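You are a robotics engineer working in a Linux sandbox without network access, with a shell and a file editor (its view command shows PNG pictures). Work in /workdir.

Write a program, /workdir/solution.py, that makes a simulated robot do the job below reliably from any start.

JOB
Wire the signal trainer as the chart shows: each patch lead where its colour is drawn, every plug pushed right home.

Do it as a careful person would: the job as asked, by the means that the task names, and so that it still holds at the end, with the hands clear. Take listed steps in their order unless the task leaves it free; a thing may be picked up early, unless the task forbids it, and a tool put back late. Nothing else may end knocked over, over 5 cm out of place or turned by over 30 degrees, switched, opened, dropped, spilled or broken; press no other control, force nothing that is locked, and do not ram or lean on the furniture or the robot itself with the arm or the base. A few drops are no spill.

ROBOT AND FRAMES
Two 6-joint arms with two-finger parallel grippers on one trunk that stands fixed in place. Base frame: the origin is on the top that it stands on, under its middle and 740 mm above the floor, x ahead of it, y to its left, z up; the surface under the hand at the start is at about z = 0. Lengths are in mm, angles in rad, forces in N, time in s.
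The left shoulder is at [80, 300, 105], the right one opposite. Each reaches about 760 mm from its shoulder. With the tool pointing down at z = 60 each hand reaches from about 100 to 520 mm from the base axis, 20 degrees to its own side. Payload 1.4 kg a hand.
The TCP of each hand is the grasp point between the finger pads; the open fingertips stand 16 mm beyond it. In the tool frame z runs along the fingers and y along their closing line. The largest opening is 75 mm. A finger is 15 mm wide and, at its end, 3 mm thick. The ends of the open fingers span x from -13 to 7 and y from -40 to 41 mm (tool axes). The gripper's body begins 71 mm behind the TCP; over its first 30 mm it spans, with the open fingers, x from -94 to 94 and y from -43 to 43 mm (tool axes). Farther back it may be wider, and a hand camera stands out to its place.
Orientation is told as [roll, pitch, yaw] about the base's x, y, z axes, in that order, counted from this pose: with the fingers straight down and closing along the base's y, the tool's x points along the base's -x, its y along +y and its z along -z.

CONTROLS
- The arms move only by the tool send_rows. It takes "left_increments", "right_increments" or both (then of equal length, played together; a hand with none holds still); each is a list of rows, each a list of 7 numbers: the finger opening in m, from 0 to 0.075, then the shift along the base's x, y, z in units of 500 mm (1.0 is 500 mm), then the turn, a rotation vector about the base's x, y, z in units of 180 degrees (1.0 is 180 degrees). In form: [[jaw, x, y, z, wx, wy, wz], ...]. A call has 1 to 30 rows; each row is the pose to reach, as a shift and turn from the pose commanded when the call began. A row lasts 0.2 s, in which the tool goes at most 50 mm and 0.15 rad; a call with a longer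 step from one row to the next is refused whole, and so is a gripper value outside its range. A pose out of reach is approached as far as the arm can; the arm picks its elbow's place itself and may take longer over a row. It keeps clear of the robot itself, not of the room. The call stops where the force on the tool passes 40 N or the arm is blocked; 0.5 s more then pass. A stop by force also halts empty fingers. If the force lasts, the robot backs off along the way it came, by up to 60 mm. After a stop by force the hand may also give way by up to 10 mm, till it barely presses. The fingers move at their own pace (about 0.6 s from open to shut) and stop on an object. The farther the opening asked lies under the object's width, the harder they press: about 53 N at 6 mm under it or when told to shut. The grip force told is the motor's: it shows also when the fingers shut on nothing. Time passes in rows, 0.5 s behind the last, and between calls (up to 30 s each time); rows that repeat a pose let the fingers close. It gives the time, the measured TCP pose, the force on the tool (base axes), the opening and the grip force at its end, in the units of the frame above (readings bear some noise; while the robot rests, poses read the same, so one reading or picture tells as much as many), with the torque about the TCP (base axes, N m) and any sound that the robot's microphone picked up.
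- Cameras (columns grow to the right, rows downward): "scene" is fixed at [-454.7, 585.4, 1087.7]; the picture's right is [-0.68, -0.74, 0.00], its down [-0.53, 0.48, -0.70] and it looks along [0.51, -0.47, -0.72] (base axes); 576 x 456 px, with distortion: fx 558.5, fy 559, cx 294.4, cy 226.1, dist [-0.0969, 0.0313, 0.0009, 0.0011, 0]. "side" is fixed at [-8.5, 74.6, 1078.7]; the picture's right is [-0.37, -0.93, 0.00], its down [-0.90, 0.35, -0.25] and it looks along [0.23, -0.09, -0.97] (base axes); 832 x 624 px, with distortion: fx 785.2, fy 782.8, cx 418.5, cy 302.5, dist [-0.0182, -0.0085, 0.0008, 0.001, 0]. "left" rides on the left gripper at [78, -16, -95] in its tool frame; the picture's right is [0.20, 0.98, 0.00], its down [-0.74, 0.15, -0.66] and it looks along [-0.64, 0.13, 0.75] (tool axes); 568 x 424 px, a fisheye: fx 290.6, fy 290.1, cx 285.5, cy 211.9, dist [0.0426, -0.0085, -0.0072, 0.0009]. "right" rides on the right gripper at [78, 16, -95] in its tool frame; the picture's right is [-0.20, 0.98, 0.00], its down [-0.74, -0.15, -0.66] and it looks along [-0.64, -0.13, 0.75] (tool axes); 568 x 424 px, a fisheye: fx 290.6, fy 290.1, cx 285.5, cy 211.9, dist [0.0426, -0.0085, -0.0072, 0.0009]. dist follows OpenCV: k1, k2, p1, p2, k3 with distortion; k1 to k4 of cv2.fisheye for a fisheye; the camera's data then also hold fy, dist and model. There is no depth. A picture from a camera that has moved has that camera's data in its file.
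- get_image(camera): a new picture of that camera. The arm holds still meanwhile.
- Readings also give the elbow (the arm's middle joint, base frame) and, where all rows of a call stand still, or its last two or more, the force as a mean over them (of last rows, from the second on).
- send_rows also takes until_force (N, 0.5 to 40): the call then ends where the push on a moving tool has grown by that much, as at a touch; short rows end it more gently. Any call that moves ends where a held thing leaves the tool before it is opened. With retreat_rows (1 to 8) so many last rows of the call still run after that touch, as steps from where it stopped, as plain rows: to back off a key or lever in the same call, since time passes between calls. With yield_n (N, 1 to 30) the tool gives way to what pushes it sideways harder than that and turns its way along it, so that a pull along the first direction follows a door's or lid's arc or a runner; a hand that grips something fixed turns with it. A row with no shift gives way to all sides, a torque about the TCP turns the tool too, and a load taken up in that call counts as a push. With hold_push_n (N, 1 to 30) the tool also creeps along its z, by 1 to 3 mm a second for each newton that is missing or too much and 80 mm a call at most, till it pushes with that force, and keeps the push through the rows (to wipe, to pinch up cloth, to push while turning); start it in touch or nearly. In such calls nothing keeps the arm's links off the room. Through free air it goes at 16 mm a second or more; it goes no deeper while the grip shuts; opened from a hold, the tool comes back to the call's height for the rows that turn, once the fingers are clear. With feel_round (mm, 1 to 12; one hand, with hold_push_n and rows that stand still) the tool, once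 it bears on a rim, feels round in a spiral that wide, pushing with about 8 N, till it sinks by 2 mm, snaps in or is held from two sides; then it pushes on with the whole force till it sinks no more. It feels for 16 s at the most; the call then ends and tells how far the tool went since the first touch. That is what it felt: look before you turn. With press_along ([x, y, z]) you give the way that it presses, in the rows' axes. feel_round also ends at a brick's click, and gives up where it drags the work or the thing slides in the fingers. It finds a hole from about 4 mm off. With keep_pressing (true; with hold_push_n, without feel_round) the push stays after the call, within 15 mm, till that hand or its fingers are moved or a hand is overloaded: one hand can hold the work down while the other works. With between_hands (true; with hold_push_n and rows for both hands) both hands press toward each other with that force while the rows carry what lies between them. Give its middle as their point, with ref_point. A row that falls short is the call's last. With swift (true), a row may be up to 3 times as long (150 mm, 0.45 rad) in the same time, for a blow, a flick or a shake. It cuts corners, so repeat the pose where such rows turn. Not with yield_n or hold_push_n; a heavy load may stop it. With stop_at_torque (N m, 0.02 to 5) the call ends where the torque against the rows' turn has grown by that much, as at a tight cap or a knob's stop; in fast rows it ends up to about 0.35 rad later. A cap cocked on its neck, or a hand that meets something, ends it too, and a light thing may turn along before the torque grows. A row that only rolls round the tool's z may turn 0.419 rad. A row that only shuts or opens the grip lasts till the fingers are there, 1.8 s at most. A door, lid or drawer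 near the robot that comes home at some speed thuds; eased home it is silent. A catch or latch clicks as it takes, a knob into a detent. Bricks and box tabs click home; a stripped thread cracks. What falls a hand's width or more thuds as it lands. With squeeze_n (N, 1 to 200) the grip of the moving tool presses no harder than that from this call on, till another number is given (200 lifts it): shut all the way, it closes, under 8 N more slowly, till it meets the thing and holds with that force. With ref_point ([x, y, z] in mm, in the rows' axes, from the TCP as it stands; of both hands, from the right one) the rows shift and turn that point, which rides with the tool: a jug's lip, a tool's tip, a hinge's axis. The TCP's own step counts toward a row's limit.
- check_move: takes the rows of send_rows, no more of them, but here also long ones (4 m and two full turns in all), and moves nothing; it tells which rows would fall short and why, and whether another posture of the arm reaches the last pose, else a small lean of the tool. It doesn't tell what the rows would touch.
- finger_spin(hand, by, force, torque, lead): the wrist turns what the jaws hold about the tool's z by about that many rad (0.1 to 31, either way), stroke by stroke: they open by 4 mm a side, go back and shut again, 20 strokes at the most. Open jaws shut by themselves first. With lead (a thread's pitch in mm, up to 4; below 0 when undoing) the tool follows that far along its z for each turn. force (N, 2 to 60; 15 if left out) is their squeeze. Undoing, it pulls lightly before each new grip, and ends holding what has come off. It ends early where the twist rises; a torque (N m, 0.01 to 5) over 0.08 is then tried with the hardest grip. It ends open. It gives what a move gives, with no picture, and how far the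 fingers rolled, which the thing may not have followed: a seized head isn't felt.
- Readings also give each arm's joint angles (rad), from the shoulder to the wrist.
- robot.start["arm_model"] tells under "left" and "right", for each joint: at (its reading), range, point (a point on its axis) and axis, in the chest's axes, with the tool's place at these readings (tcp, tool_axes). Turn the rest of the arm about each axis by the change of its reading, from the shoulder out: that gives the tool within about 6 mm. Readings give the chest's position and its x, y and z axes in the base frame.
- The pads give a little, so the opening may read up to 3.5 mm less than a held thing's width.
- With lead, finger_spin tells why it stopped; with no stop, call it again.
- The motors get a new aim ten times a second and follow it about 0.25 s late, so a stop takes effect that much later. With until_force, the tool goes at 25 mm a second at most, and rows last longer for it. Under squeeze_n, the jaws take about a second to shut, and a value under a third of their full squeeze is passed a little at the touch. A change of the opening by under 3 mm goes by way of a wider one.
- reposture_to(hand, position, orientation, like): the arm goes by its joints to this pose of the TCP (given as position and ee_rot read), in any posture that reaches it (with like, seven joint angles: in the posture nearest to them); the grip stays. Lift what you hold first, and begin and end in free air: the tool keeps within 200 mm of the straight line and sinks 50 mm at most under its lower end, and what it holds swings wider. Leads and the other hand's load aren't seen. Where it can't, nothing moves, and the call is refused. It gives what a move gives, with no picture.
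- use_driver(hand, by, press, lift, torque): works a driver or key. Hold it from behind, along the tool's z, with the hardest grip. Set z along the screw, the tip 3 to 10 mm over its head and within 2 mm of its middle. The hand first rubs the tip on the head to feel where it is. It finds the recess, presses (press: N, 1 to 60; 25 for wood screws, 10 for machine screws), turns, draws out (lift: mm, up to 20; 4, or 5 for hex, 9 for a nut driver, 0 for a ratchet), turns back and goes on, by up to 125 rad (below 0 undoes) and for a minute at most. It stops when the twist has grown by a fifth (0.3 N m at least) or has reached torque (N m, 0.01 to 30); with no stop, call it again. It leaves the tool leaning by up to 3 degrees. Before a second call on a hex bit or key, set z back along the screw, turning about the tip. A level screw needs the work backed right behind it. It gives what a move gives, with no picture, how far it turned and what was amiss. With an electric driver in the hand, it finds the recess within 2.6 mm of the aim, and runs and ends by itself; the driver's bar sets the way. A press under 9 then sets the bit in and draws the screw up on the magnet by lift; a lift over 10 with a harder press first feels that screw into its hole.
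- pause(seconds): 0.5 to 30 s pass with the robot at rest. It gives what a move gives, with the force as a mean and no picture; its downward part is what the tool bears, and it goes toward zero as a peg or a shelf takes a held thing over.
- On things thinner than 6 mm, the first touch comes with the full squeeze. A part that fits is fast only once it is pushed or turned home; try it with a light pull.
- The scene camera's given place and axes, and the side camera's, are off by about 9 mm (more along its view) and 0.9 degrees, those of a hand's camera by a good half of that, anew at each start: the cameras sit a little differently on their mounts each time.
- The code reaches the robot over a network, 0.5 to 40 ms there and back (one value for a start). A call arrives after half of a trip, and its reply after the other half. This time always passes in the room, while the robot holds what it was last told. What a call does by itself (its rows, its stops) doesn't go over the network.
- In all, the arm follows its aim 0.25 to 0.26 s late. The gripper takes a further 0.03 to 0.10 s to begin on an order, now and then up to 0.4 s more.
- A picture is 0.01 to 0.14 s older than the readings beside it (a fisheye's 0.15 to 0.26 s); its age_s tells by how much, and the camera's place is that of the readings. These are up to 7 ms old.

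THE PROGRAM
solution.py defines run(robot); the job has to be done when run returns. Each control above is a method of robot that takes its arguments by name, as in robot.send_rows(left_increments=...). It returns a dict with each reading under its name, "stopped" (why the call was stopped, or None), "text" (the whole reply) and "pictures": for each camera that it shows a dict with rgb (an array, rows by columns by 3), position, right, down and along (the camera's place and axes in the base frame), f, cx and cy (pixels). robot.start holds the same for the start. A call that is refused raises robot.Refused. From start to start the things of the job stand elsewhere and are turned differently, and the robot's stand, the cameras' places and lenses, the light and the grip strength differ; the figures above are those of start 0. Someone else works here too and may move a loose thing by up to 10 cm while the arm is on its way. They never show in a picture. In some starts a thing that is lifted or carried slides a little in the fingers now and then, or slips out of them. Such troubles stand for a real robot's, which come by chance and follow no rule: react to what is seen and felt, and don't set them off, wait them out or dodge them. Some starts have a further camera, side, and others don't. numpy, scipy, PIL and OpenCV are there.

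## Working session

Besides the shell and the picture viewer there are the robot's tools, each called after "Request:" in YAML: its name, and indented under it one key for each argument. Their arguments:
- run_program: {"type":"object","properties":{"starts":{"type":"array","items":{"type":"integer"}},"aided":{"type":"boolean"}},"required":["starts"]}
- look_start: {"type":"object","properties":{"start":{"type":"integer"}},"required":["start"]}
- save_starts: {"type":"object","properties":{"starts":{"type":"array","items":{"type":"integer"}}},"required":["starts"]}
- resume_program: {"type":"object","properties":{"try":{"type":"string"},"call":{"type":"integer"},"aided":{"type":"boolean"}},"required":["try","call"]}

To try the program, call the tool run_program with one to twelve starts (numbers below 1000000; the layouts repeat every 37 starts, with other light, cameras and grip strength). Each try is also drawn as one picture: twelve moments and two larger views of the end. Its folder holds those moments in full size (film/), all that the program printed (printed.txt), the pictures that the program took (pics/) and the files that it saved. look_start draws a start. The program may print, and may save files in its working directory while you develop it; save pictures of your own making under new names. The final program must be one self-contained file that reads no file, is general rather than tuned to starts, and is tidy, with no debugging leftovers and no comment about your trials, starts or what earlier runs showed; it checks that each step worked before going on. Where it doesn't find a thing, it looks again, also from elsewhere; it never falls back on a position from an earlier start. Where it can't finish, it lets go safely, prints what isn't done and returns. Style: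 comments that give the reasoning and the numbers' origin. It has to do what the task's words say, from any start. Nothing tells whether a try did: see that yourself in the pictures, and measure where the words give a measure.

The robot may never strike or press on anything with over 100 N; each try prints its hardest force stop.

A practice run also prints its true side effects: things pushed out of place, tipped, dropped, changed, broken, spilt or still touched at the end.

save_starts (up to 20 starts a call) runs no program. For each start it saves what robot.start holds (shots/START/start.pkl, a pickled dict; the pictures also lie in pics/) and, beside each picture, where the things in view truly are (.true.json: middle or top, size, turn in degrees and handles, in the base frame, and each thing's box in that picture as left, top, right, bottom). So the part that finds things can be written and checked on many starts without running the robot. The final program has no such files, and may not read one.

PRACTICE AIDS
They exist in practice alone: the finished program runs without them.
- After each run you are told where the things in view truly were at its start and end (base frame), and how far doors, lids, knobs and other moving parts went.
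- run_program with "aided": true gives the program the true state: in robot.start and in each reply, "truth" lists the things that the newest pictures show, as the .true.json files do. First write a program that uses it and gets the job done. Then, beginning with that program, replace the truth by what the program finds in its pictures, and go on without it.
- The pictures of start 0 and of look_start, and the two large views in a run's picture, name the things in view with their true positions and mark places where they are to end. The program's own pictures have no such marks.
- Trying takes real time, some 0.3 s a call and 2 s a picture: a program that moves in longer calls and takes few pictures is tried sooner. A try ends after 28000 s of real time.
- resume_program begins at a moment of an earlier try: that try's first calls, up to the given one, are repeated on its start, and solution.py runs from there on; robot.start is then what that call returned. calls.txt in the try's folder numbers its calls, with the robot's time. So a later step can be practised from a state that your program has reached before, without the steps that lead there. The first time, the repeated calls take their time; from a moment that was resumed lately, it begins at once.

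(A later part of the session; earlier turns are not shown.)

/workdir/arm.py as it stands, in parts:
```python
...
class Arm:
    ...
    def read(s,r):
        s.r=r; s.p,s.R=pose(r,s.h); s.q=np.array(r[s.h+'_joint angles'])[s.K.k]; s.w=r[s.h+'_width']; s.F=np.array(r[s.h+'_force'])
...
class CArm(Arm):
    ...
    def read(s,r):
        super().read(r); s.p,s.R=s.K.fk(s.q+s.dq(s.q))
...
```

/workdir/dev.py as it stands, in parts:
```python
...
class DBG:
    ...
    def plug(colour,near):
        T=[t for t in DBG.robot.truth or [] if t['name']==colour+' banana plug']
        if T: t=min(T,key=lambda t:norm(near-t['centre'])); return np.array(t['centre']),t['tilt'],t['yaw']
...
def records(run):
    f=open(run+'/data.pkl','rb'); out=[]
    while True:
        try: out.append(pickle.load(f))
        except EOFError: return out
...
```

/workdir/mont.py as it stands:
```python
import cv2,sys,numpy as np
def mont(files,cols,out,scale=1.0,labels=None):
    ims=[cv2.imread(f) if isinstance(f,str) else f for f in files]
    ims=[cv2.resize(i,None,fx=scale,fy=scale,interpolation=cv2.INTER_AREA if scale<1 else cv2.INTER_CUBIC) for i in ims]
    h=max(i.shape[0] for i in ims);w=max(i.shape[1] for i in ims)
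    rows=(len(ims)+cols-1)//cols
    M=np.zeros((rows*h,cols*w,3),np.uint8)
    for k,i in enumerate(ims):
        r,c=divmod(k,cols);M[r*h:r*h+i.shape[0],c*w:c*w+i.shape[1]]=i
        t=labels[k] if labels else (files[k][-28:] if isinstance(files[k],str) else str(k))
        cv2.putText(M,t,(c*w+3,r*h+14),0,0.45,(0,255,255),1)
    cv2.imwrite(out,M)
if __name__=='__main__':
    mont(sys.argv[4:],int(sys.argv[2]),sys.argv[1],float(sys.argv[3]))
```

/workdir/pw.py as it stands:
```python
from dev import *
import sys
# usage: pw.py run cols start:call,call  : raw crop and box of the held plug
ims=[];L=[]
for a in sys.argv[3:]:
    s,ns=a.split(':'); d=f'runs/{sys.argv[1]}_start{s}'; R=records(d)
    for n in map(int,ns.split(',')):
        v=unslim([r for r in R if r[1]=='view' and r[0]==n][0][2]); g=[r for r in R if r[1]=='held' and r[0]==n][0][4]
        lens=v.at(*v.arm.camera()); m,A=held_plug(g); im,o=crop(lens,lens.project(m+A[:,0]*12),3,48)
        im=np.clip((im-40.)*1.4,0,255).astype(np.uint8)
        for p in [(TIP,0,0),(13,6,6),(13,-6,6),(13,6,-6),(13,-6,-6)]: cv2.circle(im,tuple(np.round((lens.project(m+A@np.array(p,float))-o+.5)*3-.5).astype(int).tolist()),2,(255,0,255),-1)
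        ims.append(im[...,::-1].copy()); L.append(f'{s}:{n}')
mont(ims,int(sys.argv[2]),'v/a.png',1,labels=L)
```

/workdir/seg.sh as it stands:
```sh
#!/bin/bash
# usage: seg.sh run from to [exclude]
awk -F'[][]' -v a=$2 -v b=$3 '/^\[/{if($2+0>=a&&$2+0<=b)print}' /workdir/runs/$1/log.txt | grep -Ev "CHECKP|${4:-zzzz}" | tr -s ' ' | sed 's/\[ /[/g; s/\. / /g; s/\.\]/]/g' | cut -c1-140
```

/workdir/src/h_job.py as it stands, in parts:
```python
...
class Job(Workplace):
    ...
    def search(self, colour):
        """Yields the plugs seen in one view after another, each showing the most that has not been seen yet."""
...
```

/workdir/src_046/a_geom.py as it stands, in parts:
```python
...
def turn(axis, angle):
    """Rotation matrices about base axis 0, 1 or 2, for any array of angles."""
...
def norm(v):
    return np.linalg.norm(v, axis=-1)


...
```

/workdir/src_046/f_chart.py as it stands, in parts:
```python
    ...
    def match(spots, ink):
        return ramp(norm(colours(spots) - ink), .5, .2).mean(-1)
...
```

View /workdir/v/a.png

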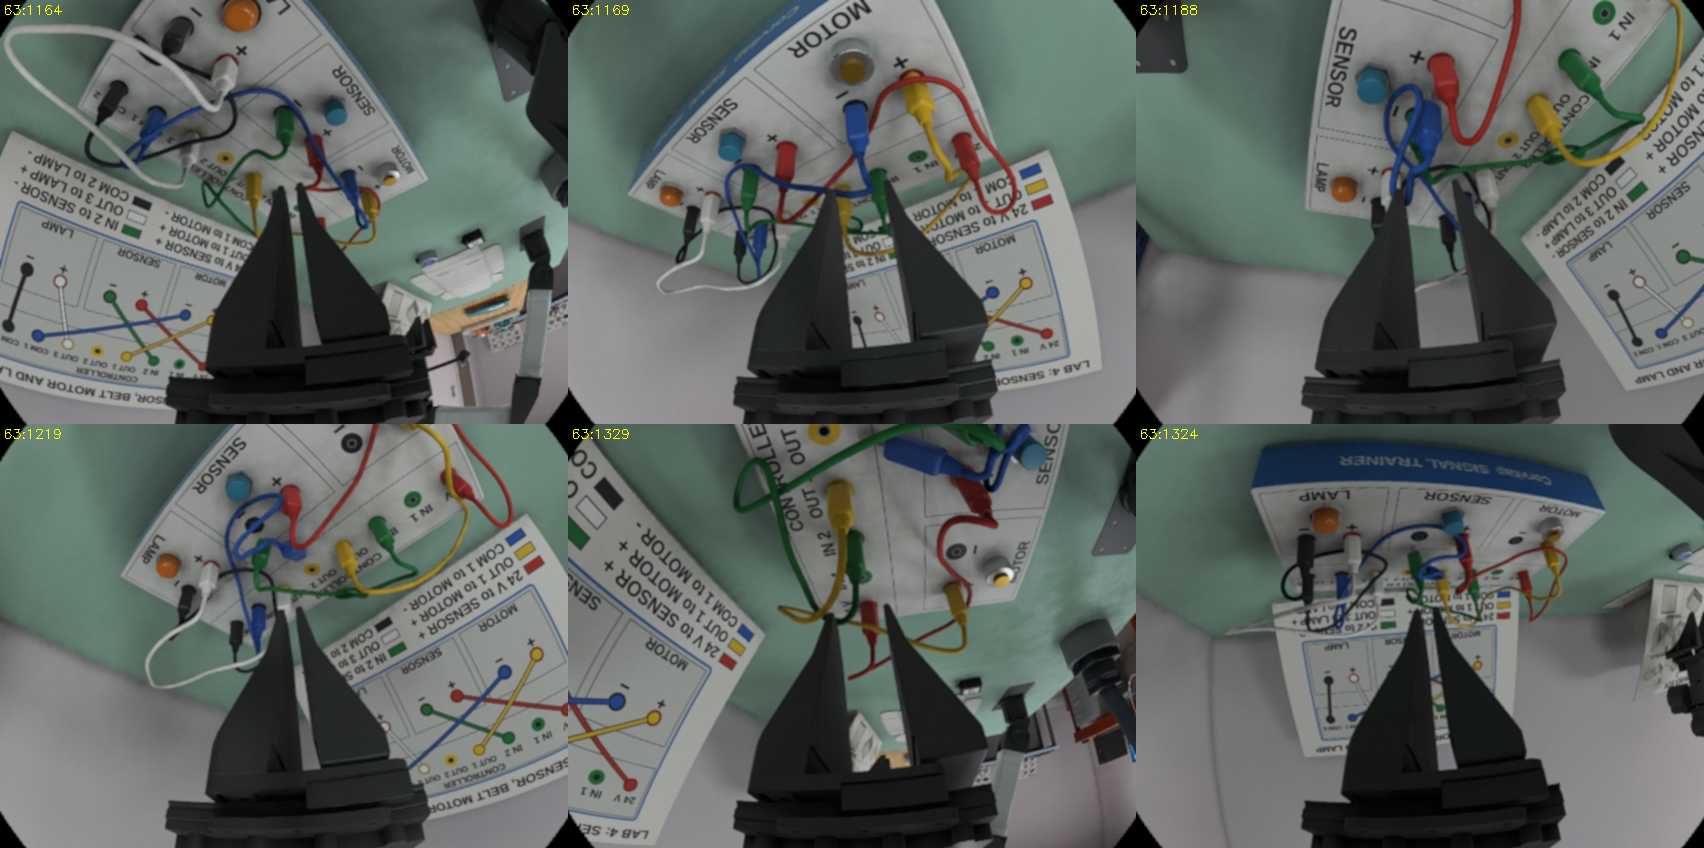

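```bash
cd /workdir && ./seg.sh 046_start49 1225 1640 "plans|travel|stroke|rises|pull|down|press 1[2468]|plugs white *$|sight|outside" | cut -c1-190 | head -110
```

```text
[1227] plugs white q0.73 [9 -207 7] -31 d-1 r5 q0.36 [-3 -197 7] 137 d5 r-1 q0.35 [21 -215 7] 132
[1230] plugs white q0.83! [22 -162 7] 7 q0.80! [12 -204 6] -31 q0.43 [-2 -194 8] -46 d5 r19
[1230] == PLAN white 5 right cost 3.25 3.86 slant 60.36 at [21.7 -162.4 6.8] open 28.0 roll -9.95
[1234] over it [-2.5 -1.8 -1.3] q 0.80 of 0.83
[1239] gripped [2.8 0.5 4.3] 12.2 6.3
[1241] taken [5.3 0 15.6] 60 truth [5.7 1.8 24.5] 58
[1242] held [5.3 0 15.6] 60 -> [7.6 0.6 17.2] 54 sc 59 far 57@55 w 11.6 truth [5.7 1.8 24.5] 58
[1247] pivot 2 1.2 short -1.49 -0.49 11.6 4.2
[1248] pivot 4 0.9 short -1.58 -0.82 11.6 4.6
[1249] pivot 6 0.59 short 0.46 -1.85 11.6 4.8
[1250] pivot 7 0.68 short 0.73 -1.22 11.6 4.8
[1251] pivot 8 0.82 short 1.32 -0.46 11.6 5.0
[1252] pivoted at [-5.4 -149.5 80.4] wound, spare [-100.5 275 ]
[1253] held [4 0.6 20.3] 27 -> [2.3 1.2 9.3] 113 sc 8 far 11@113 w 11.6 truth [1.5 3.3 26.2] 34
[1253] SETBACK no wall is in reach to turn the plug against
[1267] trainer [0.2 0.4 0.2] [0]
[1273] plugs white q0.54 [51 -150 9] 36 d13 r-9 q0.52 [67 -112 9] -112 d8 r-13 q0.52 [39 -158 8] 21 d-2 r-19
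[1277] plugs white q0.41! [47 -152 13] 50 d7 r2 q0.39 [40 -171 7] 48 d-7 r-2
[1282] plugs white q0.59 [45 -151 8] 44 d4 r-11 q0.42 [-33 -191 6] 44 q0.40 [15 -160 7] 34 d3 r5
[1285] plugs white q0.73 [45 -151 6] 44 q0.54 [30 -160 6] 20 q0.44 [269 -286 7] -36 d-3 r-5
[1288] plugs white q0.56 [63 20 9] -102 d-8 r24 q0.42! [5 -172 22] 22 q0.40 [-12 -187 8] -140 d-3 r20 q0.38 [63 -135 9] 102 d-10 r9 q0.36 [7
[1298] plugs white q0.57 [37 -162 10] 20 d15 r-15 q0.41 [-17 -193 8] 27 d-2 r-16
[1303] plugs white q0.64 [45 -153 8] 44 d7 r-5 q0.49 [24 -159 6] -153
[1305] plugs white q0.40! [46 -152 9] 44 d6 r-4 q0.49 [5 -160 7] 64 q0.44 [-83 -261 9] -111 d10 r14
[1309] == SNAG 1 3 [-8 113 147 90 8 4] tcp [-21 -204 84] F [4.9 -3.9 -0.8]
[1315] plugs white q0.56 [44 -151 7] 44 q0.54 [24 -158 7] -153
[1315] == MOVE white right cost 12.05 26.29 at [43.8 -150.7 6.6] to [25.2 -231.1 6 ] open 28 along 6.9
[1324] got 11.6 22.0
[1334] plugs white q0.63 [25 -227 8] -14 d5 r10 q0.49 [-4 -225 6] 176
[1337] plugs white q0.54! [26 -225 20] -11 d-1 r-8 q0.44! [-12 -222 12] -9 d-17 r-9 q0.40 [41 -230 7] 170
[1337] == PLAN white 5 right cost 3.81 16.16 slant 76.73 at [-12.2 -222.4 12.2] open 28.0 roll 0.0
[1340] over it [-2.8 -10.8 4.1] q 0.28 of 0.44
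[1344] plugs white q0.62 [35 -229 9] -11 d-7 r16 q0.58 [-27 -223 7] -177 d-0 r21 q0.49 [-7 -225 9] -11 d-8 r-16
[1346] plugs white q0.41! [24 -228 6] 3 d-1 r-9
[1349] plugs white q0.55 [33 -224 9] -17 d-11 r-4 q0.45 [20 -229 7] -1 d0 r8 q0.38 [94 -105 7] -168
[1352] plugs white q0.60 [36 -229 10] -10 d-9 r17 q0.53 [-31 -222 8] 180 d-2 r22 q0.49 [2 -227 8] -17 d6 r-7
[1355] plugs white q0.49! [23 -227 7] 2 d4 r-13 q0.57 [82 -2 7] -107
[1355] == PLAN white 12 right cost 1.33 12.57 slant 55.72 at [22.6 -227.4 6.7] open 28.0 roll 0.0
[1359] over it [3.7 1.9 -13.2] q 0.49 of 0.49
[1364] gripped [3 0.6 2.5] 12.2 5.5
[1366] taken [5 0 14] 56 truth [11.4 2 -6.3] 116
[1367] held [5 0 14] 56 -> [9 -0.1 11 ] 51 sc 42 far 42@82 w 12.2 truth [11.4 2 -6.3] 116
[1371] pivot 2 1.2 short -0.73 0.3 12.2 5.4
[1372] pivot 4 1.05 short -0.7 1.27 12.2 5.5
[1373] pivot 6 0.91 short -0.02 1.28 12.2 5.4
[1374] pivot 7 0.91 short -0.69 1.12 12.2 5.6
[1375] pivot 8 0.77 short -1.68 -1.6 12.2 6.2
[1376] pivoted at [22.1 -153.1 74.2] wound, spare [-74.2 275 ]
[1377] held [4.3 -0.1 14.2] 18 -> [2.9 -0.3 15.5] 24 sc 46 far 47@24 w 12.2 truth [10.5 4.7 -8.7] 117
[1382] hover [3.2 2.3 0.1] side 113.66 wound, spare [-43 275]
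[1383] held [2.9 -0.3 15.5] 24 -> [3.4 -0.6 15.8] 27 sc 31 far 39@94 w 11.2 truth [8.3 2.7 -8.6] 117
[1387] peck 0.32 [0.3 -0.5 2.1] [-4.4 2 10.6]
[1388] press 10 [-0 -0.6 1.7] [0.9 0.9 17.2] 
[1392] held [1.3 -1.1 20.4] 27 -> [1.3 -1.1 20.4] 27 sc 16 far 29@91 w 11.2 truth [17.8 2.6 -12 ] -63
[1396] peck 0.26 [-1.4 -1.8 -5.6] [-2.1 1.6 4.4]
[1397] press 10 [-1.6 -0.3 -10.7] [0.4 -0.3 14.1] 
[1402] press 20 [-4.9 1.4 -18.6] [1 1.3 26.5] 
[1404] STUCK (np.float64(64.0), 7)
[1408] sway 1.91
[1411] heard snap
[1414] HOME grip [1.2 -1.4 21.5] 26 side 1 tip err [0.9 -0.3 -1.4]
[1416] == SEATED white 12
[1421] trainer [0.7 1.4 0.2] [0]
[1434] plugs white q0.57 [85 -31 8] -106 d-8 r2 q0.42 [83 -83 8] 64 d6 r6 q0.40 [98 41 8] -57 d8 r-11
[1461] plugs white q0.37 [96 42 8] -38 d-2 r-34 q0.37 [105 -76 7] -168 d-1 r5
[1476] plugs white q0.56 [102 -160 8] 151 d-5 r-29
[1491] plugs white q0.41 [-153 -164 8] -79 d5 r-8 q0.37 [-46 -180 7] 134 d2 r-10
[1496] plugs white q0.40 [-147 60 10] 54 d-19 r-13
[1502] plugs white q0.48 [-116 -160 8] 115 d-7 r-15
[1514] plugs white q0.41 [-158 46 8] -65 d-8 r-6
[1514] SETBACK no loose white plug was found
[1523] trainer [0 -0.5 -0.2] [0]
[1523] == REHANG white
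[1543] == EXAMINED 6 {5: (0, [], 'b77'), 12: (5, [-0.5, 0.75], 'r50')}
[1547] about it [1.7 -0.1 0.7] [-0.2 0.6 5.1]
[1548] gripped it 11.2
[1551] heard pop
[1562] hang [-225.5 -158.8 0 ] [-229.5 -152.7 501.6] [-153 -28.5 73.1 140.2 111.1 -18.4]
[1567] hang [-225.5 -158.8 0 ] [-223.9 -158.3 327.8] [-136.1 -64.8 169 109.6 130.3 -20.1]
[1571] hang [-145.4 -117.7 25.3] [-146.1 -121.2 227.7] [-96.7 -57.6 195.5 103.9 127 -36.1]
[1576] hover [1.1 1.9 3.9] side 193.66 wound, spare None
[1577] held [3.6 -0 15.9] 21 -> [3.6 -0 15.9] 21 sc 7 far 22@-1 w 10.9 truth [1.7 -1.5 18.2] 21
[1584] peck 0.99 [0.7 0.6 -9 ] [-2.4 0.9 2.6]
[1585] press 10 [-0.1 0.2 -11.6] [-0.2 0.1 13.3] 
[1587] heard snap
[1590] HOME grip [5.5 0.6 16 ] 19 side -2 tip err [-0.6 0.7 -0.5]
[1592] == SEATED white 12
[1598] plugs white q0.83! [-219 -206 6] -86 q0.37 [-169 -111 9] 39 d-6 r-24
[1602] plugs white q0.86! [-221 -201 15] -85
[1602] == PLAN white 5 right cost 0.57 6.25 slant -60.11 at [-220.9 -201.2 15.2] open 28.0 roll 0.0
[1604] over it [0.8 4.7 1.6] q 0.65 of 0.86
[1615] gripped [0.5 -4.3 1.8] 15.8 6.5
[1623] gripped [3.6 -5.9 1.6] 11.9 3.5
[1625] taken [-3.3 0 6.9] -60 truth [-2.1 -2.8 20.4] -58
[1629] pivot 2 1.7 short -5.59 -0.31 11.9 2.8
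[1630] pivot 4 0.58 short 0.94 -1.13 11.9 3.6
[1631] pivot 6 0.77 short 2.31 -0.98 11.9 3.5
[1632] pivot 7 1.23 short 3.53 0.59 11.9 3.9
[1633] pivot 8 1.94 short 2.11 -0.21 11.9 3.8
[1634] pivot 8 2.36 short -0.39 -1.5 11.9 2.8
[1635] pivoted at [-134.9 -126 82.2] wound, spare [-143.7 125.9]
[1636] held [9.6 0 4.7] 26 -> [16.9 0.6 9.2] 28 sc 9 far 19@40 w 11.9 truth [17.2 0.4 17.7] 34
```

```bash
cd /workdir && ./seg.sh 046_start49 1636 1770 "plans|travel|stroke|rises|pull|down|press 1[2468]|plugs white *$|sight|outside" | cut -c1-170 | head -50; python3 pw.py 046 5 49:1253,1636,1644,1654,1664 2>&1 | tail -1;  grep -a "\] held" runs/046_start49/log.txt | tail -12 | cut -c1-20 | tr '\n' ' '
```

```text
[1636] held [9.6 0 4.7] 26 -> [16.9 0.6 9.2] 28 sc 9 far 19@40 w 11.9 truth [17.2 0.4 17.7] 34
[1642] hover [0.4 -0.4 2.3] side 252.66 wound, spare [-46.6 172.5]
[1643] held [16.9 0.6 9.2] 28 -> [16.9 0.6 9.2] 28 sc -5 far -3@42 w 10.9 truth [17.2 2.4 15.7] 17
[1648] peck 0.32 [1.8 -0.5 2.6] [-4.5 1.6 9.9]
[1649] press 10 [1.4 -1.1 2.5] [2.7 -2.4 16.6] 
[1652] held [15.1 0.1 14.2] 28 -> [15.1 0.1 14.2] 28 sc -11 far 1@18 w 10.9 truth [16.6 1.8 16.7] 16
[1655] peck 0.46 [0.8 0.8 -0.7] [-2.8 0.9 5.5]
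[1656] press 10 [0.8 -0.3 -1.3] [2.2 -2.1 13.7] 
[1659] held [14.9 0.1 14.6] 28 -> [14.9 0.1 14.6] 28 sc -1 far 6@22 w 10.9 truth [16.5 1.4 16.9] 41
[1662] peck 0.2 [-0.7 0.1 -1.3] [-4.3 3.2 7.8]
[1663] press 10 [-1.1 -2.3 -1.7] [3.4 -1.3 14.5] 
[1664] == STIR 20
[1670] held [15.1 0.1 14.2] 28 -> [15.1 0.1 14.2] 28 sc -10 far 8@81 w 10.9 truth [15.5 2.1 16.1] 41
[1674] peck 0.2 [-0.3 -0.7 -0.4] [-4.9 2.2 5.7]
[1675] press 10 [0.1 0.4 -1.1] [2.9 -1.7 14.5] 
[1678] held [14.8 0 15 ] 28 -> [14.8 0 15 ] 28 sc -16 far 6@80 w 10.9 truth [14.7 2.3 17.1] 41
[1683] peck 0.14 [0 0 -0.8] [-2.7 1.9 4.2]
[1684] press 10 [0.2 -0.3 -1.2] [4.2 -2.4 13.7] 
[1687] held [14.7 0 15.2] 28 -> [14.7 0 15.2] 28 sc -1 far 3@33 w 10.9 truth [17.5 1.4 15.4] 16
[1692] peck 0.36 [-0.6 -0.5 -1.4] [-3.2 4 5.4]
[1693] press 10 [-2.1 -5.1 -2.1] [3.1 -0.8 12.4] 
[1696] held [14.9 0.1 14.7] 28 -> [14.9 0.1 14.7] 28 sc -14 far -7@80 w 10.9 truth [16.3 2.3 16.4] 41
[1703] peck 0.88 [-0.5 1.3 -5.1] [-3.8 1.3 5.1]
[1704] press 10 [0.6 3.5 -6.5] [3.3 -2 13.8] 
[1705] == STIR 30
[1711] held [17 0.6 8.9] 28 -> [17 0.6 8.9] 28 sc -12 far -1@-39 w 10.9 truth [15.4 1.7 16.4] 42
[1717] peck 0.26 [0.4 0.7 -1.2] [-4 2.6 4.5]
[1718] press 10 [0.2 -1.1 -2.8] [2.8 -2.2 12.9] 
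[1721] held [17.1 0.7 8.6] 28 -> [17.1 0.7 8.6] 28 sc -3 far 1@38 w 10.9 truth [16.3 2.1 16.8] 42
[1725] peck 0.5 [-0.9 -0.2 -0.5] [-6.6 1 3.7]
[1726] press 10 [-1 -0.3 -2.5] [3.7 -2.9 14.2] 
[1729] held [16.8 0.6 9.4] 28 -> [16.8 0.6 9.4] 28 sc -2 far 8@23 w 10.9 truth [15.9 1.9 16.6] 14
[1736] peck 0.93 [1.6 -1 2.8] [-5 2.8 5.6]
[1737] press 10 [0.1 -6.6 2.2] [2.9 -2.4 13.5] 
[1740] held [14.9 0.1 14.7] 28 -> [14.9 0.1 14.7] 28 sc -12 far 2@49 w 10.9 truth [17.7 2 15.4] 16
[1747] peck 0.82 [-1.2 -0.5 -3.9] [-4.3 1 3 ]
[1748] press 10 [0.7 4.4 -6.1] [3.5 -2.2 12.7] 
[1749] == STIR 40
[1754] SETBACK the plug did not go into socket OUT 3
[1767] == CAP 11
IndexError: list index out of range
[1636] held [9.6 0.  [1643] held [16.9  0 [1652] held [15.1  0 [1659] held [14.9  0 [1670] held [15.1  0 [1678] held [14.8  0 [1687] held [14.7  0 [1696] held [14.9  0 [1711] held [17.   0 [1721] held [17.1  0 [1729] held [16.8  0 [1740] held [14.9  0 
```

```bash
cd /workdir && python3 pw.py 046 5 49:1253,1636,1643,1652,1659,1670,1678,1687,1711,1740
```

```text
(no output)
```

View /workdir/v/a.png

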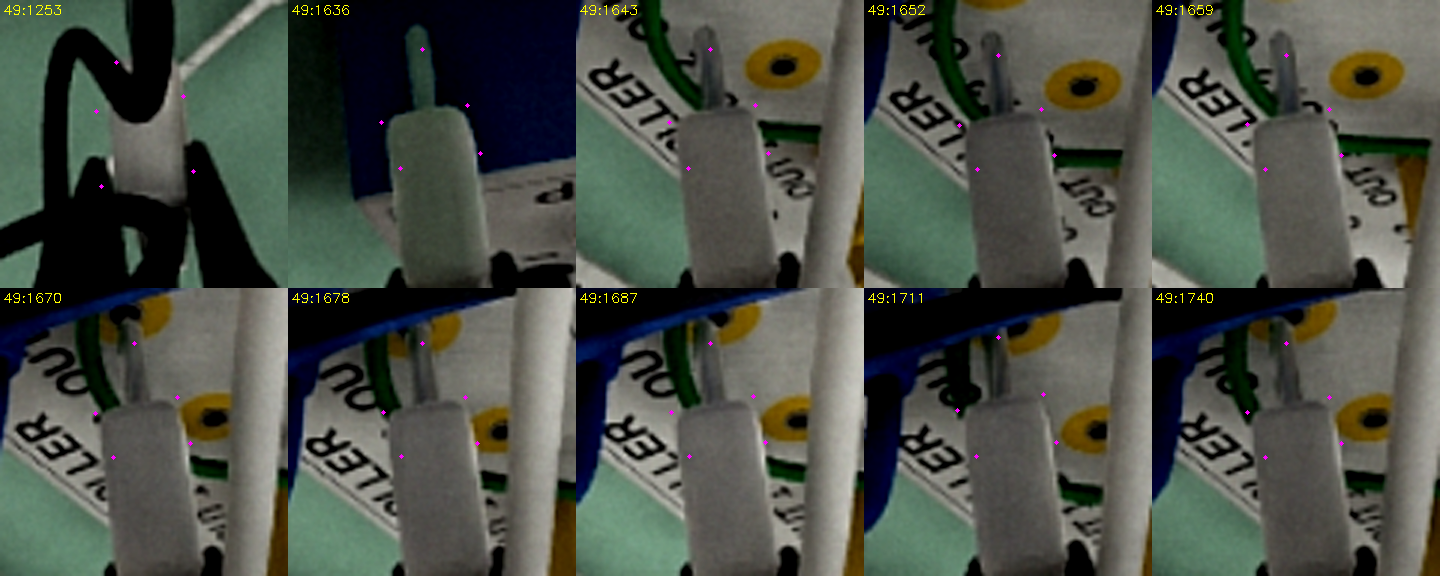

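```bash
cd /workdir && ./seg.sh 046_start78 885 1560 "plans|travel|stroke|rises|pull|down|press 1[2468]|plugs white|sight|outside|pivot [2467]|about it|trainer" | cut -c1-150 | head -120
```

```text
[888] == PLAN white 12 right cost 1.43 2.35 slant 69.99 at [-14.2 -217.7 6.9] open 28.0 roll 0.0
[890] over it [-0.9 0.1 0.1] q 0.79 of 0.84
[895] gripped [-0.8 -0.1 0.2] 11.9 5.7
[897] taken [5.7 0 12.5] 70 truth [5 0.3 15 ] 70
[898] held [5.7 0 12.5] 70 -> [4.7 -0.3 14.4] 77 sc 74 far 76@83 w 11.9 truth [5 0.3 15 ] 70
[906] pivot 8 1.96 short 0.9 1.97 11.9 6.8
[907] pivoted at [-58.1 -145.9 80.9] wound, spare [37 275]
[908] held [-1.5 -0.3 21.5] 21 -> [-4.1 -0.3 19.8] 19 sc 23 far 26@17 w 11.9 truth [-2 -1.4 19.7] 17
[913] hover [0.7 -2.3 1.4] side 104.37 wound, spare [6.5 275 ]
[914] held [-4.1 -0.3 19.8] 19 -> [-4.1 -0.3 19.8] 19 sc 19 far 29@4 w 10.9 truth [-2.6 0.2 19.3] 16
[918] peck 0.36 [-1 0.2 -7.3] [-3.5 0 2.4]
[919] press 10 [-2 0.2 -11.9] [2.4 -1.8 13.4] 
[922] heard snap
[925] HOME grip [-3.7 -1.6 19.8] 17 side 4 tip err [0.6 -1 -0.1]
[927] == SEATED white 12
[1029] SETBACK no loose white plug was found
[1040] == REHANG white
[1058] == EXAMINED 6 {5: (0, [], 'g77'), 12: (7, [1.75, 3.75, 1.5], 'r50')}
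[1062] gripped it 11.2
[1065] heard pop
[1076] == SNAG 2 3 [56 11 14 -9 61 8] tcp [-149 -184 498] F [2.8 2.7 -4.3]
[1079] SETBACK the lead is caught
[1107] == PLAN white 5 right cost 5.44 7.57 slant 60.15 at [42.1 -193.5 6.7] open 28.0 roll 0.0
[1110] over it [10.9 14.4 -16.7] q 0.72 of 0.82
[1112] == MOVE white right cost 0.74 3.87 at [54 -178.2 7.1] to [-7.7 -277.2 6 ] open 28 along -7.0
[1115] over it [5.8 -0.1 1.8] q 0.78 of 0.78
[1120] got 17.8 21.6
[1128] == PLAN white 5 right cost 1.26 3.92 slant 65.05 at [49.7 -234.8 6.3] open 28.0 roll 0.0
[1131] over it [-9.9 3 -17.5] q 0.24 of 0.79
[1135] STOP stopped in row 1 (right hand): the held thing left the tool; the commanded pose 
[1142] gripped [7.3 4.7 5.7] 14.9 2.6
[1148] gripped [6.6 -1.6 4.3] 1.7 29.0
[1148] SETBACK the plug was not gripped by its sides
[1183] == PLAN white 5 right cost 2.72 11.88 slant -54.12 at [105.5 -126.4 10.6] open 28.0 roll 9.95
[1185] over it [-2 2.7 -2.5] q 0.42 of 0.72
[1196] gripped [4.1 1.9 6.7] 23.4 8.4
[1196] SETBACK the plug was not gripped by its sides
[1214] heard thud
[1216] == PLAN white 12 right cost 2.46 4.76 slant 70.06 at [5.1 -227.9 6.1] open 28.0 roll 0.0
[1219] over it [-4 -13.5 2.5] q 0.63 of 0.80
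[1224] gripped [0.7 -2.6 1.4] 12.5 2.8
[1226] taken [5.7 0 13.4] 70 truth [-17.8 -0.3 5.2] 60
[1227] held [5.7 0 13.4] 70 -> [5.7 0 13.4] 70 sc 1 far 6@-23 w 11.9 truth [-17.8 -0.3 5.2] 60
[1236] pivot 8 0.0 short -1.56 0.74 11.9 6.6
[1237] pivoted at [-4.8 -146.7 78.4] wound, spare [106.7 275 ]
[1238] held [0.2 0 19.2] 23 -> [0.2 0 19.2] 23 sc -5 far -0@111 w 11.9 truth [-11.2 -2.2 7.1] -99
[1238] SETBACK the plug does not show after turning it
[1265] == PLAN white 12 right cost 0.35 4.64 slant -53.98 at [-19.8 -209.1 8.8] open 28.0 roll 0.0
[1268] over it [-0.9 0.1 3.1] q 0.22 of 0.72
[1277] == PLAN white 12 right cost 1.78 13.52 slant 69.65 at [-118.2 -239.7 7.7] open 28.0 roll 0.0
[1280] over it [8.4 -19.8 15.9] q 0.56 of 0.50
[1285] gripped [1.4 -1.7 1.5] 11.9 3.9
[1287] taken [5.7 -0 11.7] 70 truth [-19 0.7 6.5] 66
[1288] held [5.7 -0 11.7] 70 -> [-12.5 0.1 7.6] 71 sc 26 far 19@-3 w 11.9 truth [-19 0.7 6.5] 66
[1297] pivot 8 0.0 short -10.58 1.61 11.9 2.7
[1298] pivoted at [-112.1 -130.3 81.1] wound, spare [28.6 275 ]
[1299] held [-20.9 0.1 14.4] 6 -> [-20.9 0.1 14.4] 6 sc -13 far -6@-56 w 11.9 truth [-18.1 -1.4 8.8] 112
[1299] SETBACK the plug does not show after turning it
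[1320] == PLAN white 12 right cost 0.79 2.45 slant 59.82 at [-21.9 -215.9 6.8] open 28.0 roll 0.0
[1324] over it [-24.3 3.1 5.7] q 0.49 of 0.80
[1326] == PLAN white 12 right cost 3.06 14.66 slant -64.86 at [9.6 -228.4 7.2] open 28.0 roll 9.95
[1330] over it [-2.6 -1.1 3.5] q 0.43 of 0.86
[1335] gripped [5 -4.7 4 ] 11.9 7.3
[1337] taken [-3.5 -0 14.6] -65 truth [-7.5 -0.4 9.2] -64
[1348] pivot 8 2.42 short -0.32 -0.77 11.9 6.2
[1349] pivoted at [-138.4 -129.4 89.1] wound, spare [-184 275]
[1350] held [9 0 13.5] 20 -> [10 0.3 14.4] 20 sc 47 far 48@21 w 11.6 truth [9.2 4.5 20.1] 22
[1355] hover [-1.6 1.3 0.6] side 104.37 wound, spare [-151.8 275 ]
[1356] held [10 0.3 14.4] 20 -> [9.8 0.4 14.5] 21 sc 28 far 33@41 w 10.6 truth [9.4 0.5 18 ] 22
[1360] peck 0.16 [-1.2 1 -7.7] [-4.3 1.1 3 ]
[1361] press 10 [-2.3 0.8 -8.9] [-0.5 -0.5 15.3] 
[1366] press 20 [-5.5 1.8 -15.1] [0.7 -0.5 26.9] 
[1368] STUCK (np.float64(64.0), 6)
[1372] sway 2.9
[1379] heard snap
[1379] press 20 [-6.7 2.4 -18.3] [1.2 -0.2 27.8] snap
[1381] HOME grip [10.4 -1.1 18.6] 18 side 4 tip err [1 -0.7 -4.5]
[1383] == SEATED white 12
[1476] SETBACK no loose white plug was found
[1485] == REHANG white
[1500] == EXAMINED 5 {5: (0, [], 'g77'), 12: (9, [2.0, 2.75, 2.25], 'r50')}
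[1505] gripped it 11.2
[1509] heard pop
[1520] hang [-209.3 -213.6 0 ] [-213.3 -218 496.7] [-121.3 -26.9 73.3 131.3 194.5 12.2]
[1525] hang [-209.3 -213.6 0 ] [-208.3 -208.4 334.1] [-132.9 -43.9 138.9 131.8 175.8 19.5]
[1528] STOP stopped in row 4 (right hand): the force on the tool passed its limit at 46 N (t
[1528] heard thud
[1528] == SNAG 2 2 stopped in row 4 (right hand): the force on the tool passed its limit at 46 N (the readings are from after the stop); the
[1531] SETBACK the lead is caught
[1535] heard thud
[1550] == PLAN white 12 right cost 0.75 5.05 slant 65.11 at [-237.1 -211.5 6.8] open 28.0 roll 0.0
[1552] over it [0.8 0.3 0.9] q 0.75 of 0.82
[1557] gripped [0.2 0.5 3.2] 11.6 6.6
[1559] taken [5.5 0 13.4] 65 truth [3 1.4 17.7] 63
[1560] held [5.5 0 13.4] 65 -> [3.8 -0.1 14.7] 66 sc 75 far 74@64 w 11.9 truth [3 1.4 17.7] 63
```

```bash
cd /workdir && ./seg.sh 046_start78 1058 1100 "plans|stroke|rises|pull|plugs white" | cut -c1-190 | head -40;  ./seg.sh 046_start78 1509 1540 "plans|stroke|rises|pull|plugs white" | cut -c1-230 | head -30; cat > pg.py <<'E'
from dev import *
import sys,re
# usage: pg.py run start cam cols from to : whole outside pictures
d=f'runs/{sys.argv[1]}_start{sys.argv[2]}'; cam=sys.argv[3]
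calls=[int(m.group(1)) for m in re.finditer(r'\[(\d+)\] outside',open(d+'/log.txt').read())]
F=sorted(glob.glob(f'{d}/pics/*_{cam}.png'),key=lambda f:int(f.split('/')[-1].split('_')[0]))[1:]
S=[(c,f) for c,f in zip(calls,F) if int(sys.argv[5])<=c<=int(sys.argv[6])]
mont([cv2.imread(f) for c,f in S],int(sys.argv[4]),'v/a.png',1,labels=[str(c) for c,f in S]); print([c for c,f in S])
E
python3 pg.py 046 78 scene 3 1066 1200
```

```text
[1058] == EXAMINED 6 {5: (0, [], 'g77'), 12: (7, [1.75, 3.75, 1.5], 'r50')}
[1058] travel right way 0 0 to [-69.3 -76.6 121.1]
[1060] sight 12 tip-hole [2.2 -4 59.8] mouth-kin [-0.2 1.2 0.4]
[1061] about it [2.3 -2.3 -1.2] [1.5 1.2 4.1]
[1062] gripped it 11.2
[1065] heard pop
[1065] travel right way 135 0 to [-67.2 -75.2 500 ]
[1073] outside
[1076] == SNAG 2 3 [56 11 14 -9 61 8] tcp [-149 -184 498] F [2.8 2.7 -4.3]
[1078] outside
[1079] SETBACK the lead is caught
[1081] outside
[1082] travel right way 135 0 to [16.9 -232.8 53 ]
[1091] travel right way 165 0 to [-62.4 8.4 170.3]
[1097] trainer [0.3 0.2 0.2] [0]
[1097] travel right way 165 0 to [-33 -241.1 146 ]
[1509] heard pop
[1509] travel right way 135 0 to [-68.7 -77.1 500 ]
[1517] outside
[1520] hang [-209.3 -213.6 0 ] [-213.3 -218 496.7] [-121.3 -26.9 73.3 131.3 194.5 12.2]
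[1522] outside
[1525] hang [-209.3 -213.6 0 ] [-208.3 -208.4 334.1] [-132.9 -43.9 138.9 131.8 175.8 19.5]
[1527] outside
[1528] STOP stopped in row 4 (right hand): the force on the tool passed its limit at 46 N (t
[1528] heard thud
[1528] == SNAG 2 2 stopped in row 4 (right hand): the force on the tool passed its limit at 46 N (the readings are from after the stop); the
[1530] outside
[1531] SETBACK the lead is caught
[1533] outside
[1535] heard thud
[1536] travel right way 165 0 to [-64.2 2 170.3]
[1073, 1078, 1081, 1150, 1198]
```

View /workdir/v/a.png

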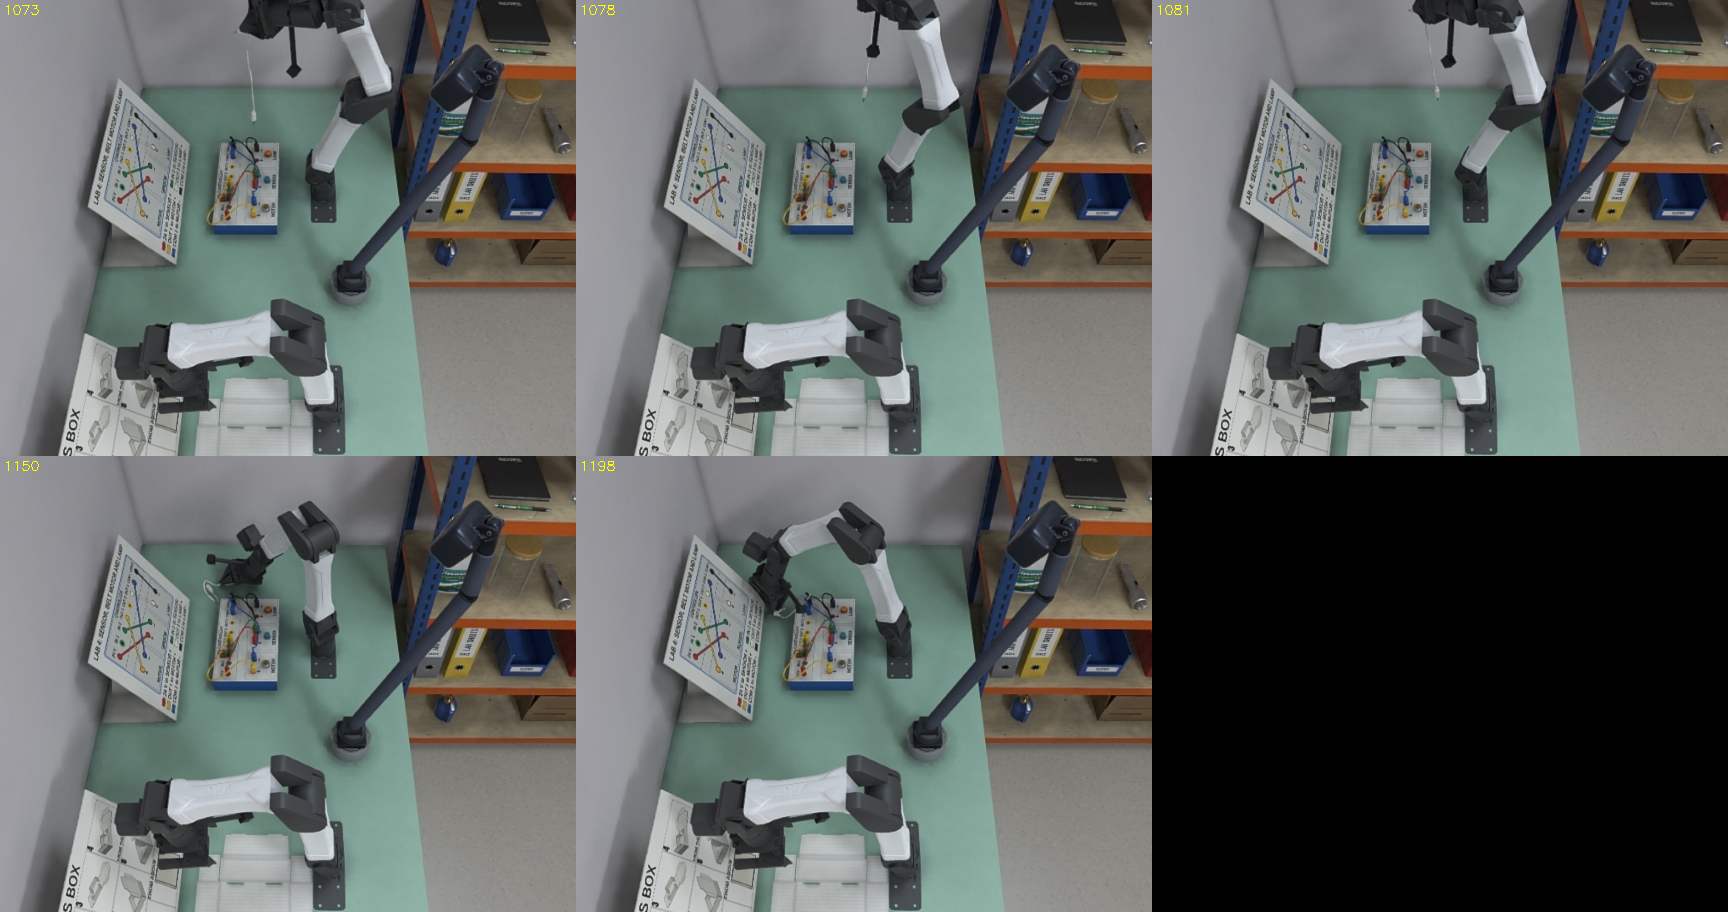

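```bash
cd /workdir && cat > t89.py <<'E'
from dev import *
import re,sys
for d in sorted(glob.glob('runs/04[456]_start*')):
    L=open(d+'/log.txt',errors='ignore').read().split('\n'); R=None
    for i,l in enumerate(L):
        m=re.match(r'\[(\d+)\] == REHANG (\w+)',l)
        if m:
            R=R or [r for r in records(d) if r[1]=='view']; n=int(m.group(1)); c=m.group(2); at=None
            why=[x for x in L[:i] if 'SETBACK' in x][-1].split('SETBACK')[1][:28]
            for r in [r for r in R if n-130<r[0]<n+25]:
                for t in r[2].truth or []:
                    if t['name']==c+' banana plug':
                        p=(np.array(t['centre'])-r[3])@turn(2,r[4])
                        if not(norm(SOCKETS[:,:2]-p[:2]).min()<7 and 58<p[2]<65 and t['tilt']<8): at=(p.round().astype(int).tolist(),t['tilt'])
            after=[re.sub(r'== |SETBACK |\[.*?\] ','',x)[:30] for x in L[i+1:] if re.search('SETBACK|== SEATED|== MOVE',x)][:4]
            dist=norm(R[0][3]+turn(2,R[0][4])@MIDDLE-[80,-300,51])
            print(d[5:].replace('_start',':'),n,c,why,at,'d%.0f'%dist,after)
E
python3 t89.py | cut -c1-230
```

```text
044:37 768 white  the white plug lies where t ([-118, -149, 7], 85) d360 ['SEATED white 12', 'no clear way for the right arm', 'SEATED white 12', 'SEATED white 5']
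044:37 921 white  no clear way for the right  ([-78, -239, 6], 90) d360 ['SEATED white 12', 'SEATED white 5']
044:39 382 red  no clear way for the right  ([-203, 121, 6], 90) d370 ['SEATED red 10', 'the plug was not gripped by it', 'no clear way for the left arm', 'SEATED yellow 8']
044:39 1174 red  the plug gave way in the fi ([-194, 53, 8], 90) d370 ['SEATED red 10', 'SEATED red 0', 'the plug turned in the fingers', 'the plug was not gripped by it']
044:40 545 black  the black plug lies where t ([24, -218, 6], 90) d258 ['SEATED black 7', 'SEATED black 13', 'SEATED white 12', 'the fingers came down on somet']
044:46 986 black  the plug slipped from the f None d345 ['the right arm was held up on i', 'SEATED black 13', 'MOVE black right cost 2.78 7.9', 'the plug was not gripped by it']
044:46 1529 black  the black plug lies where t None d345 ['the right arm was held up on i', 'the plug was not gripped by it', 'SEATED white 12']
044:58 1153 white  the plug was not gripped by ([-170, -75, 6], 90) d363 ['the lead is caught', 'SEATED white 12', 'MOVE white left cost 1.34 4.94', 'the plug gave way in the finge']
044:61 818 white  no loose white plug was fou ([-133, -108, 56], 89) d235 ['SEATED white 12', 'MOVE white right cost 0.59 3.4', 'the plug slipped from the fing', 'SEATED white 5']
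045:38 862 white  the white plug lies where t ([-133, -134, 6], 90) d375 ['the plug turned in the fingers', 'the cable holds the hand back', 'SEATED white 12', 'MOVE white right cost 18.21 40']
045:41 924 black  the plug was not gripped by None d179 ['the lead is caught', 'SEATED black 13', 'the plug was not gripped by it', 'the plug slipped from the fing']
045:41 1392 white  the right arm was held up o ([-50, -76, 60], 1) d179 ['SEATED white 12', 'the plug slipped from the fing', 'the right arm was held up on i', 'SEATED white 5']
045:77 745 white  no loose white plug was fou ([19, -3, 63], 63) d245 ['no loose white plug was found', 'no loose white plug was found', 'no loose white plug was found', 'no loose white plug was found']
045:95 1525 white  the plug was not gripped by ([-151, -47, 8], 90) d375 ['SEATED white 12']
045:98 895 white  no loose white plug was fou ([-100, -119, 56], 88) d227 ['SEATED white 12', 'the plug did not turn upright', 'SEATED white 5']
046:114 510 black  the black plug lies where t ([26, -219, 6], 90) d234 ['SEATED black 7', 'SEATED black 13', 'SEATED white 12', 'the right arm was held up on i']
046:132 814 white  the white plug lies where t ([-112, -162, 17], 49) d380 ['SEATED white 12', 'the plug was not gripped by it', 'SEATED white 5', 'SEATED red 10']
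046:44 787 white  the white plug lies where t ([-57, -74, 60], 1) d271 ['SEATED white 12', 'the plug did not go into socke', 'the plug was not gripped by it', 'the plug slipped from the fing']
046:44 1113 white  the plug was not gripped by ([-57, -74, 60], 0) d271 ['the plug slipped from the fing', 'SEATED white 12', 'MOVE white right cost 7.88 17.', 'the plug was not gripped by it']
046:49 391 green  no loose green plug was fou ([-62, -160, 9], 90) d256 ['SEATED green 11', 'the plug did not go into socke', 'SEATED green 11', 'SEATED green 2']
046:49 650 green  the plug did not go into so ([-84, -182, 8], 90) d256 ['SEATED green 11', 'SEATED green 2', 'SEATED yellow 8', 'SEATED yellow 3']
046:49 1523 white  no loose white plug was fou ([-53, -35, 60], 82) d256 ['SEATED white 12', 'the plug did not go into socke']
046:57 387 red  the red plug lies where the ([-131, 53, 8], 79) d338 ['SEATED red 10', 'SEATED red 0', 'SEATED blue 9', 'SEATED blue 6']
046:57 733 black  the black plug lies where t None d338 ['SEATED black 7', 'the fingers came down on somet', 'MOVE black right cost 0.91 5.0', 'SEATED black 13']
046:63 246 green  the plug was not gripped by ([-200, -138, 11], 67) d232 ['SEATED green 11', 'SEATED green 2', 'SEATED yellow 8', 'SEATED yellow 3']
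046:63 1303 green  no loose green plug was fou ([-54, -21, 69], 11) d232 ['the right arm was held up on i', 'the plug did not go into socke', 'no loose green plug was found', 'no loose green plug was found']
046:78 725 black  the black plug lies where t None d203 ['SEATED black 7', 'SEATED black 13', 'SEATED white 12', 'no loose white plug was found']
046:78 1040 white  no loose white plug was fou ([-50, -76, 60], 1) d203 ['the lead is caught', 'MOVE white right cost 0.74 3.8', 'the plug was not gripped by it', 'the plug was not gripped by it']
046:78 1485 white  no loose white plug was fou ([-51, -76, 61], 1) d203 ['the lead is caught', 'the plug did not go into socke']
```

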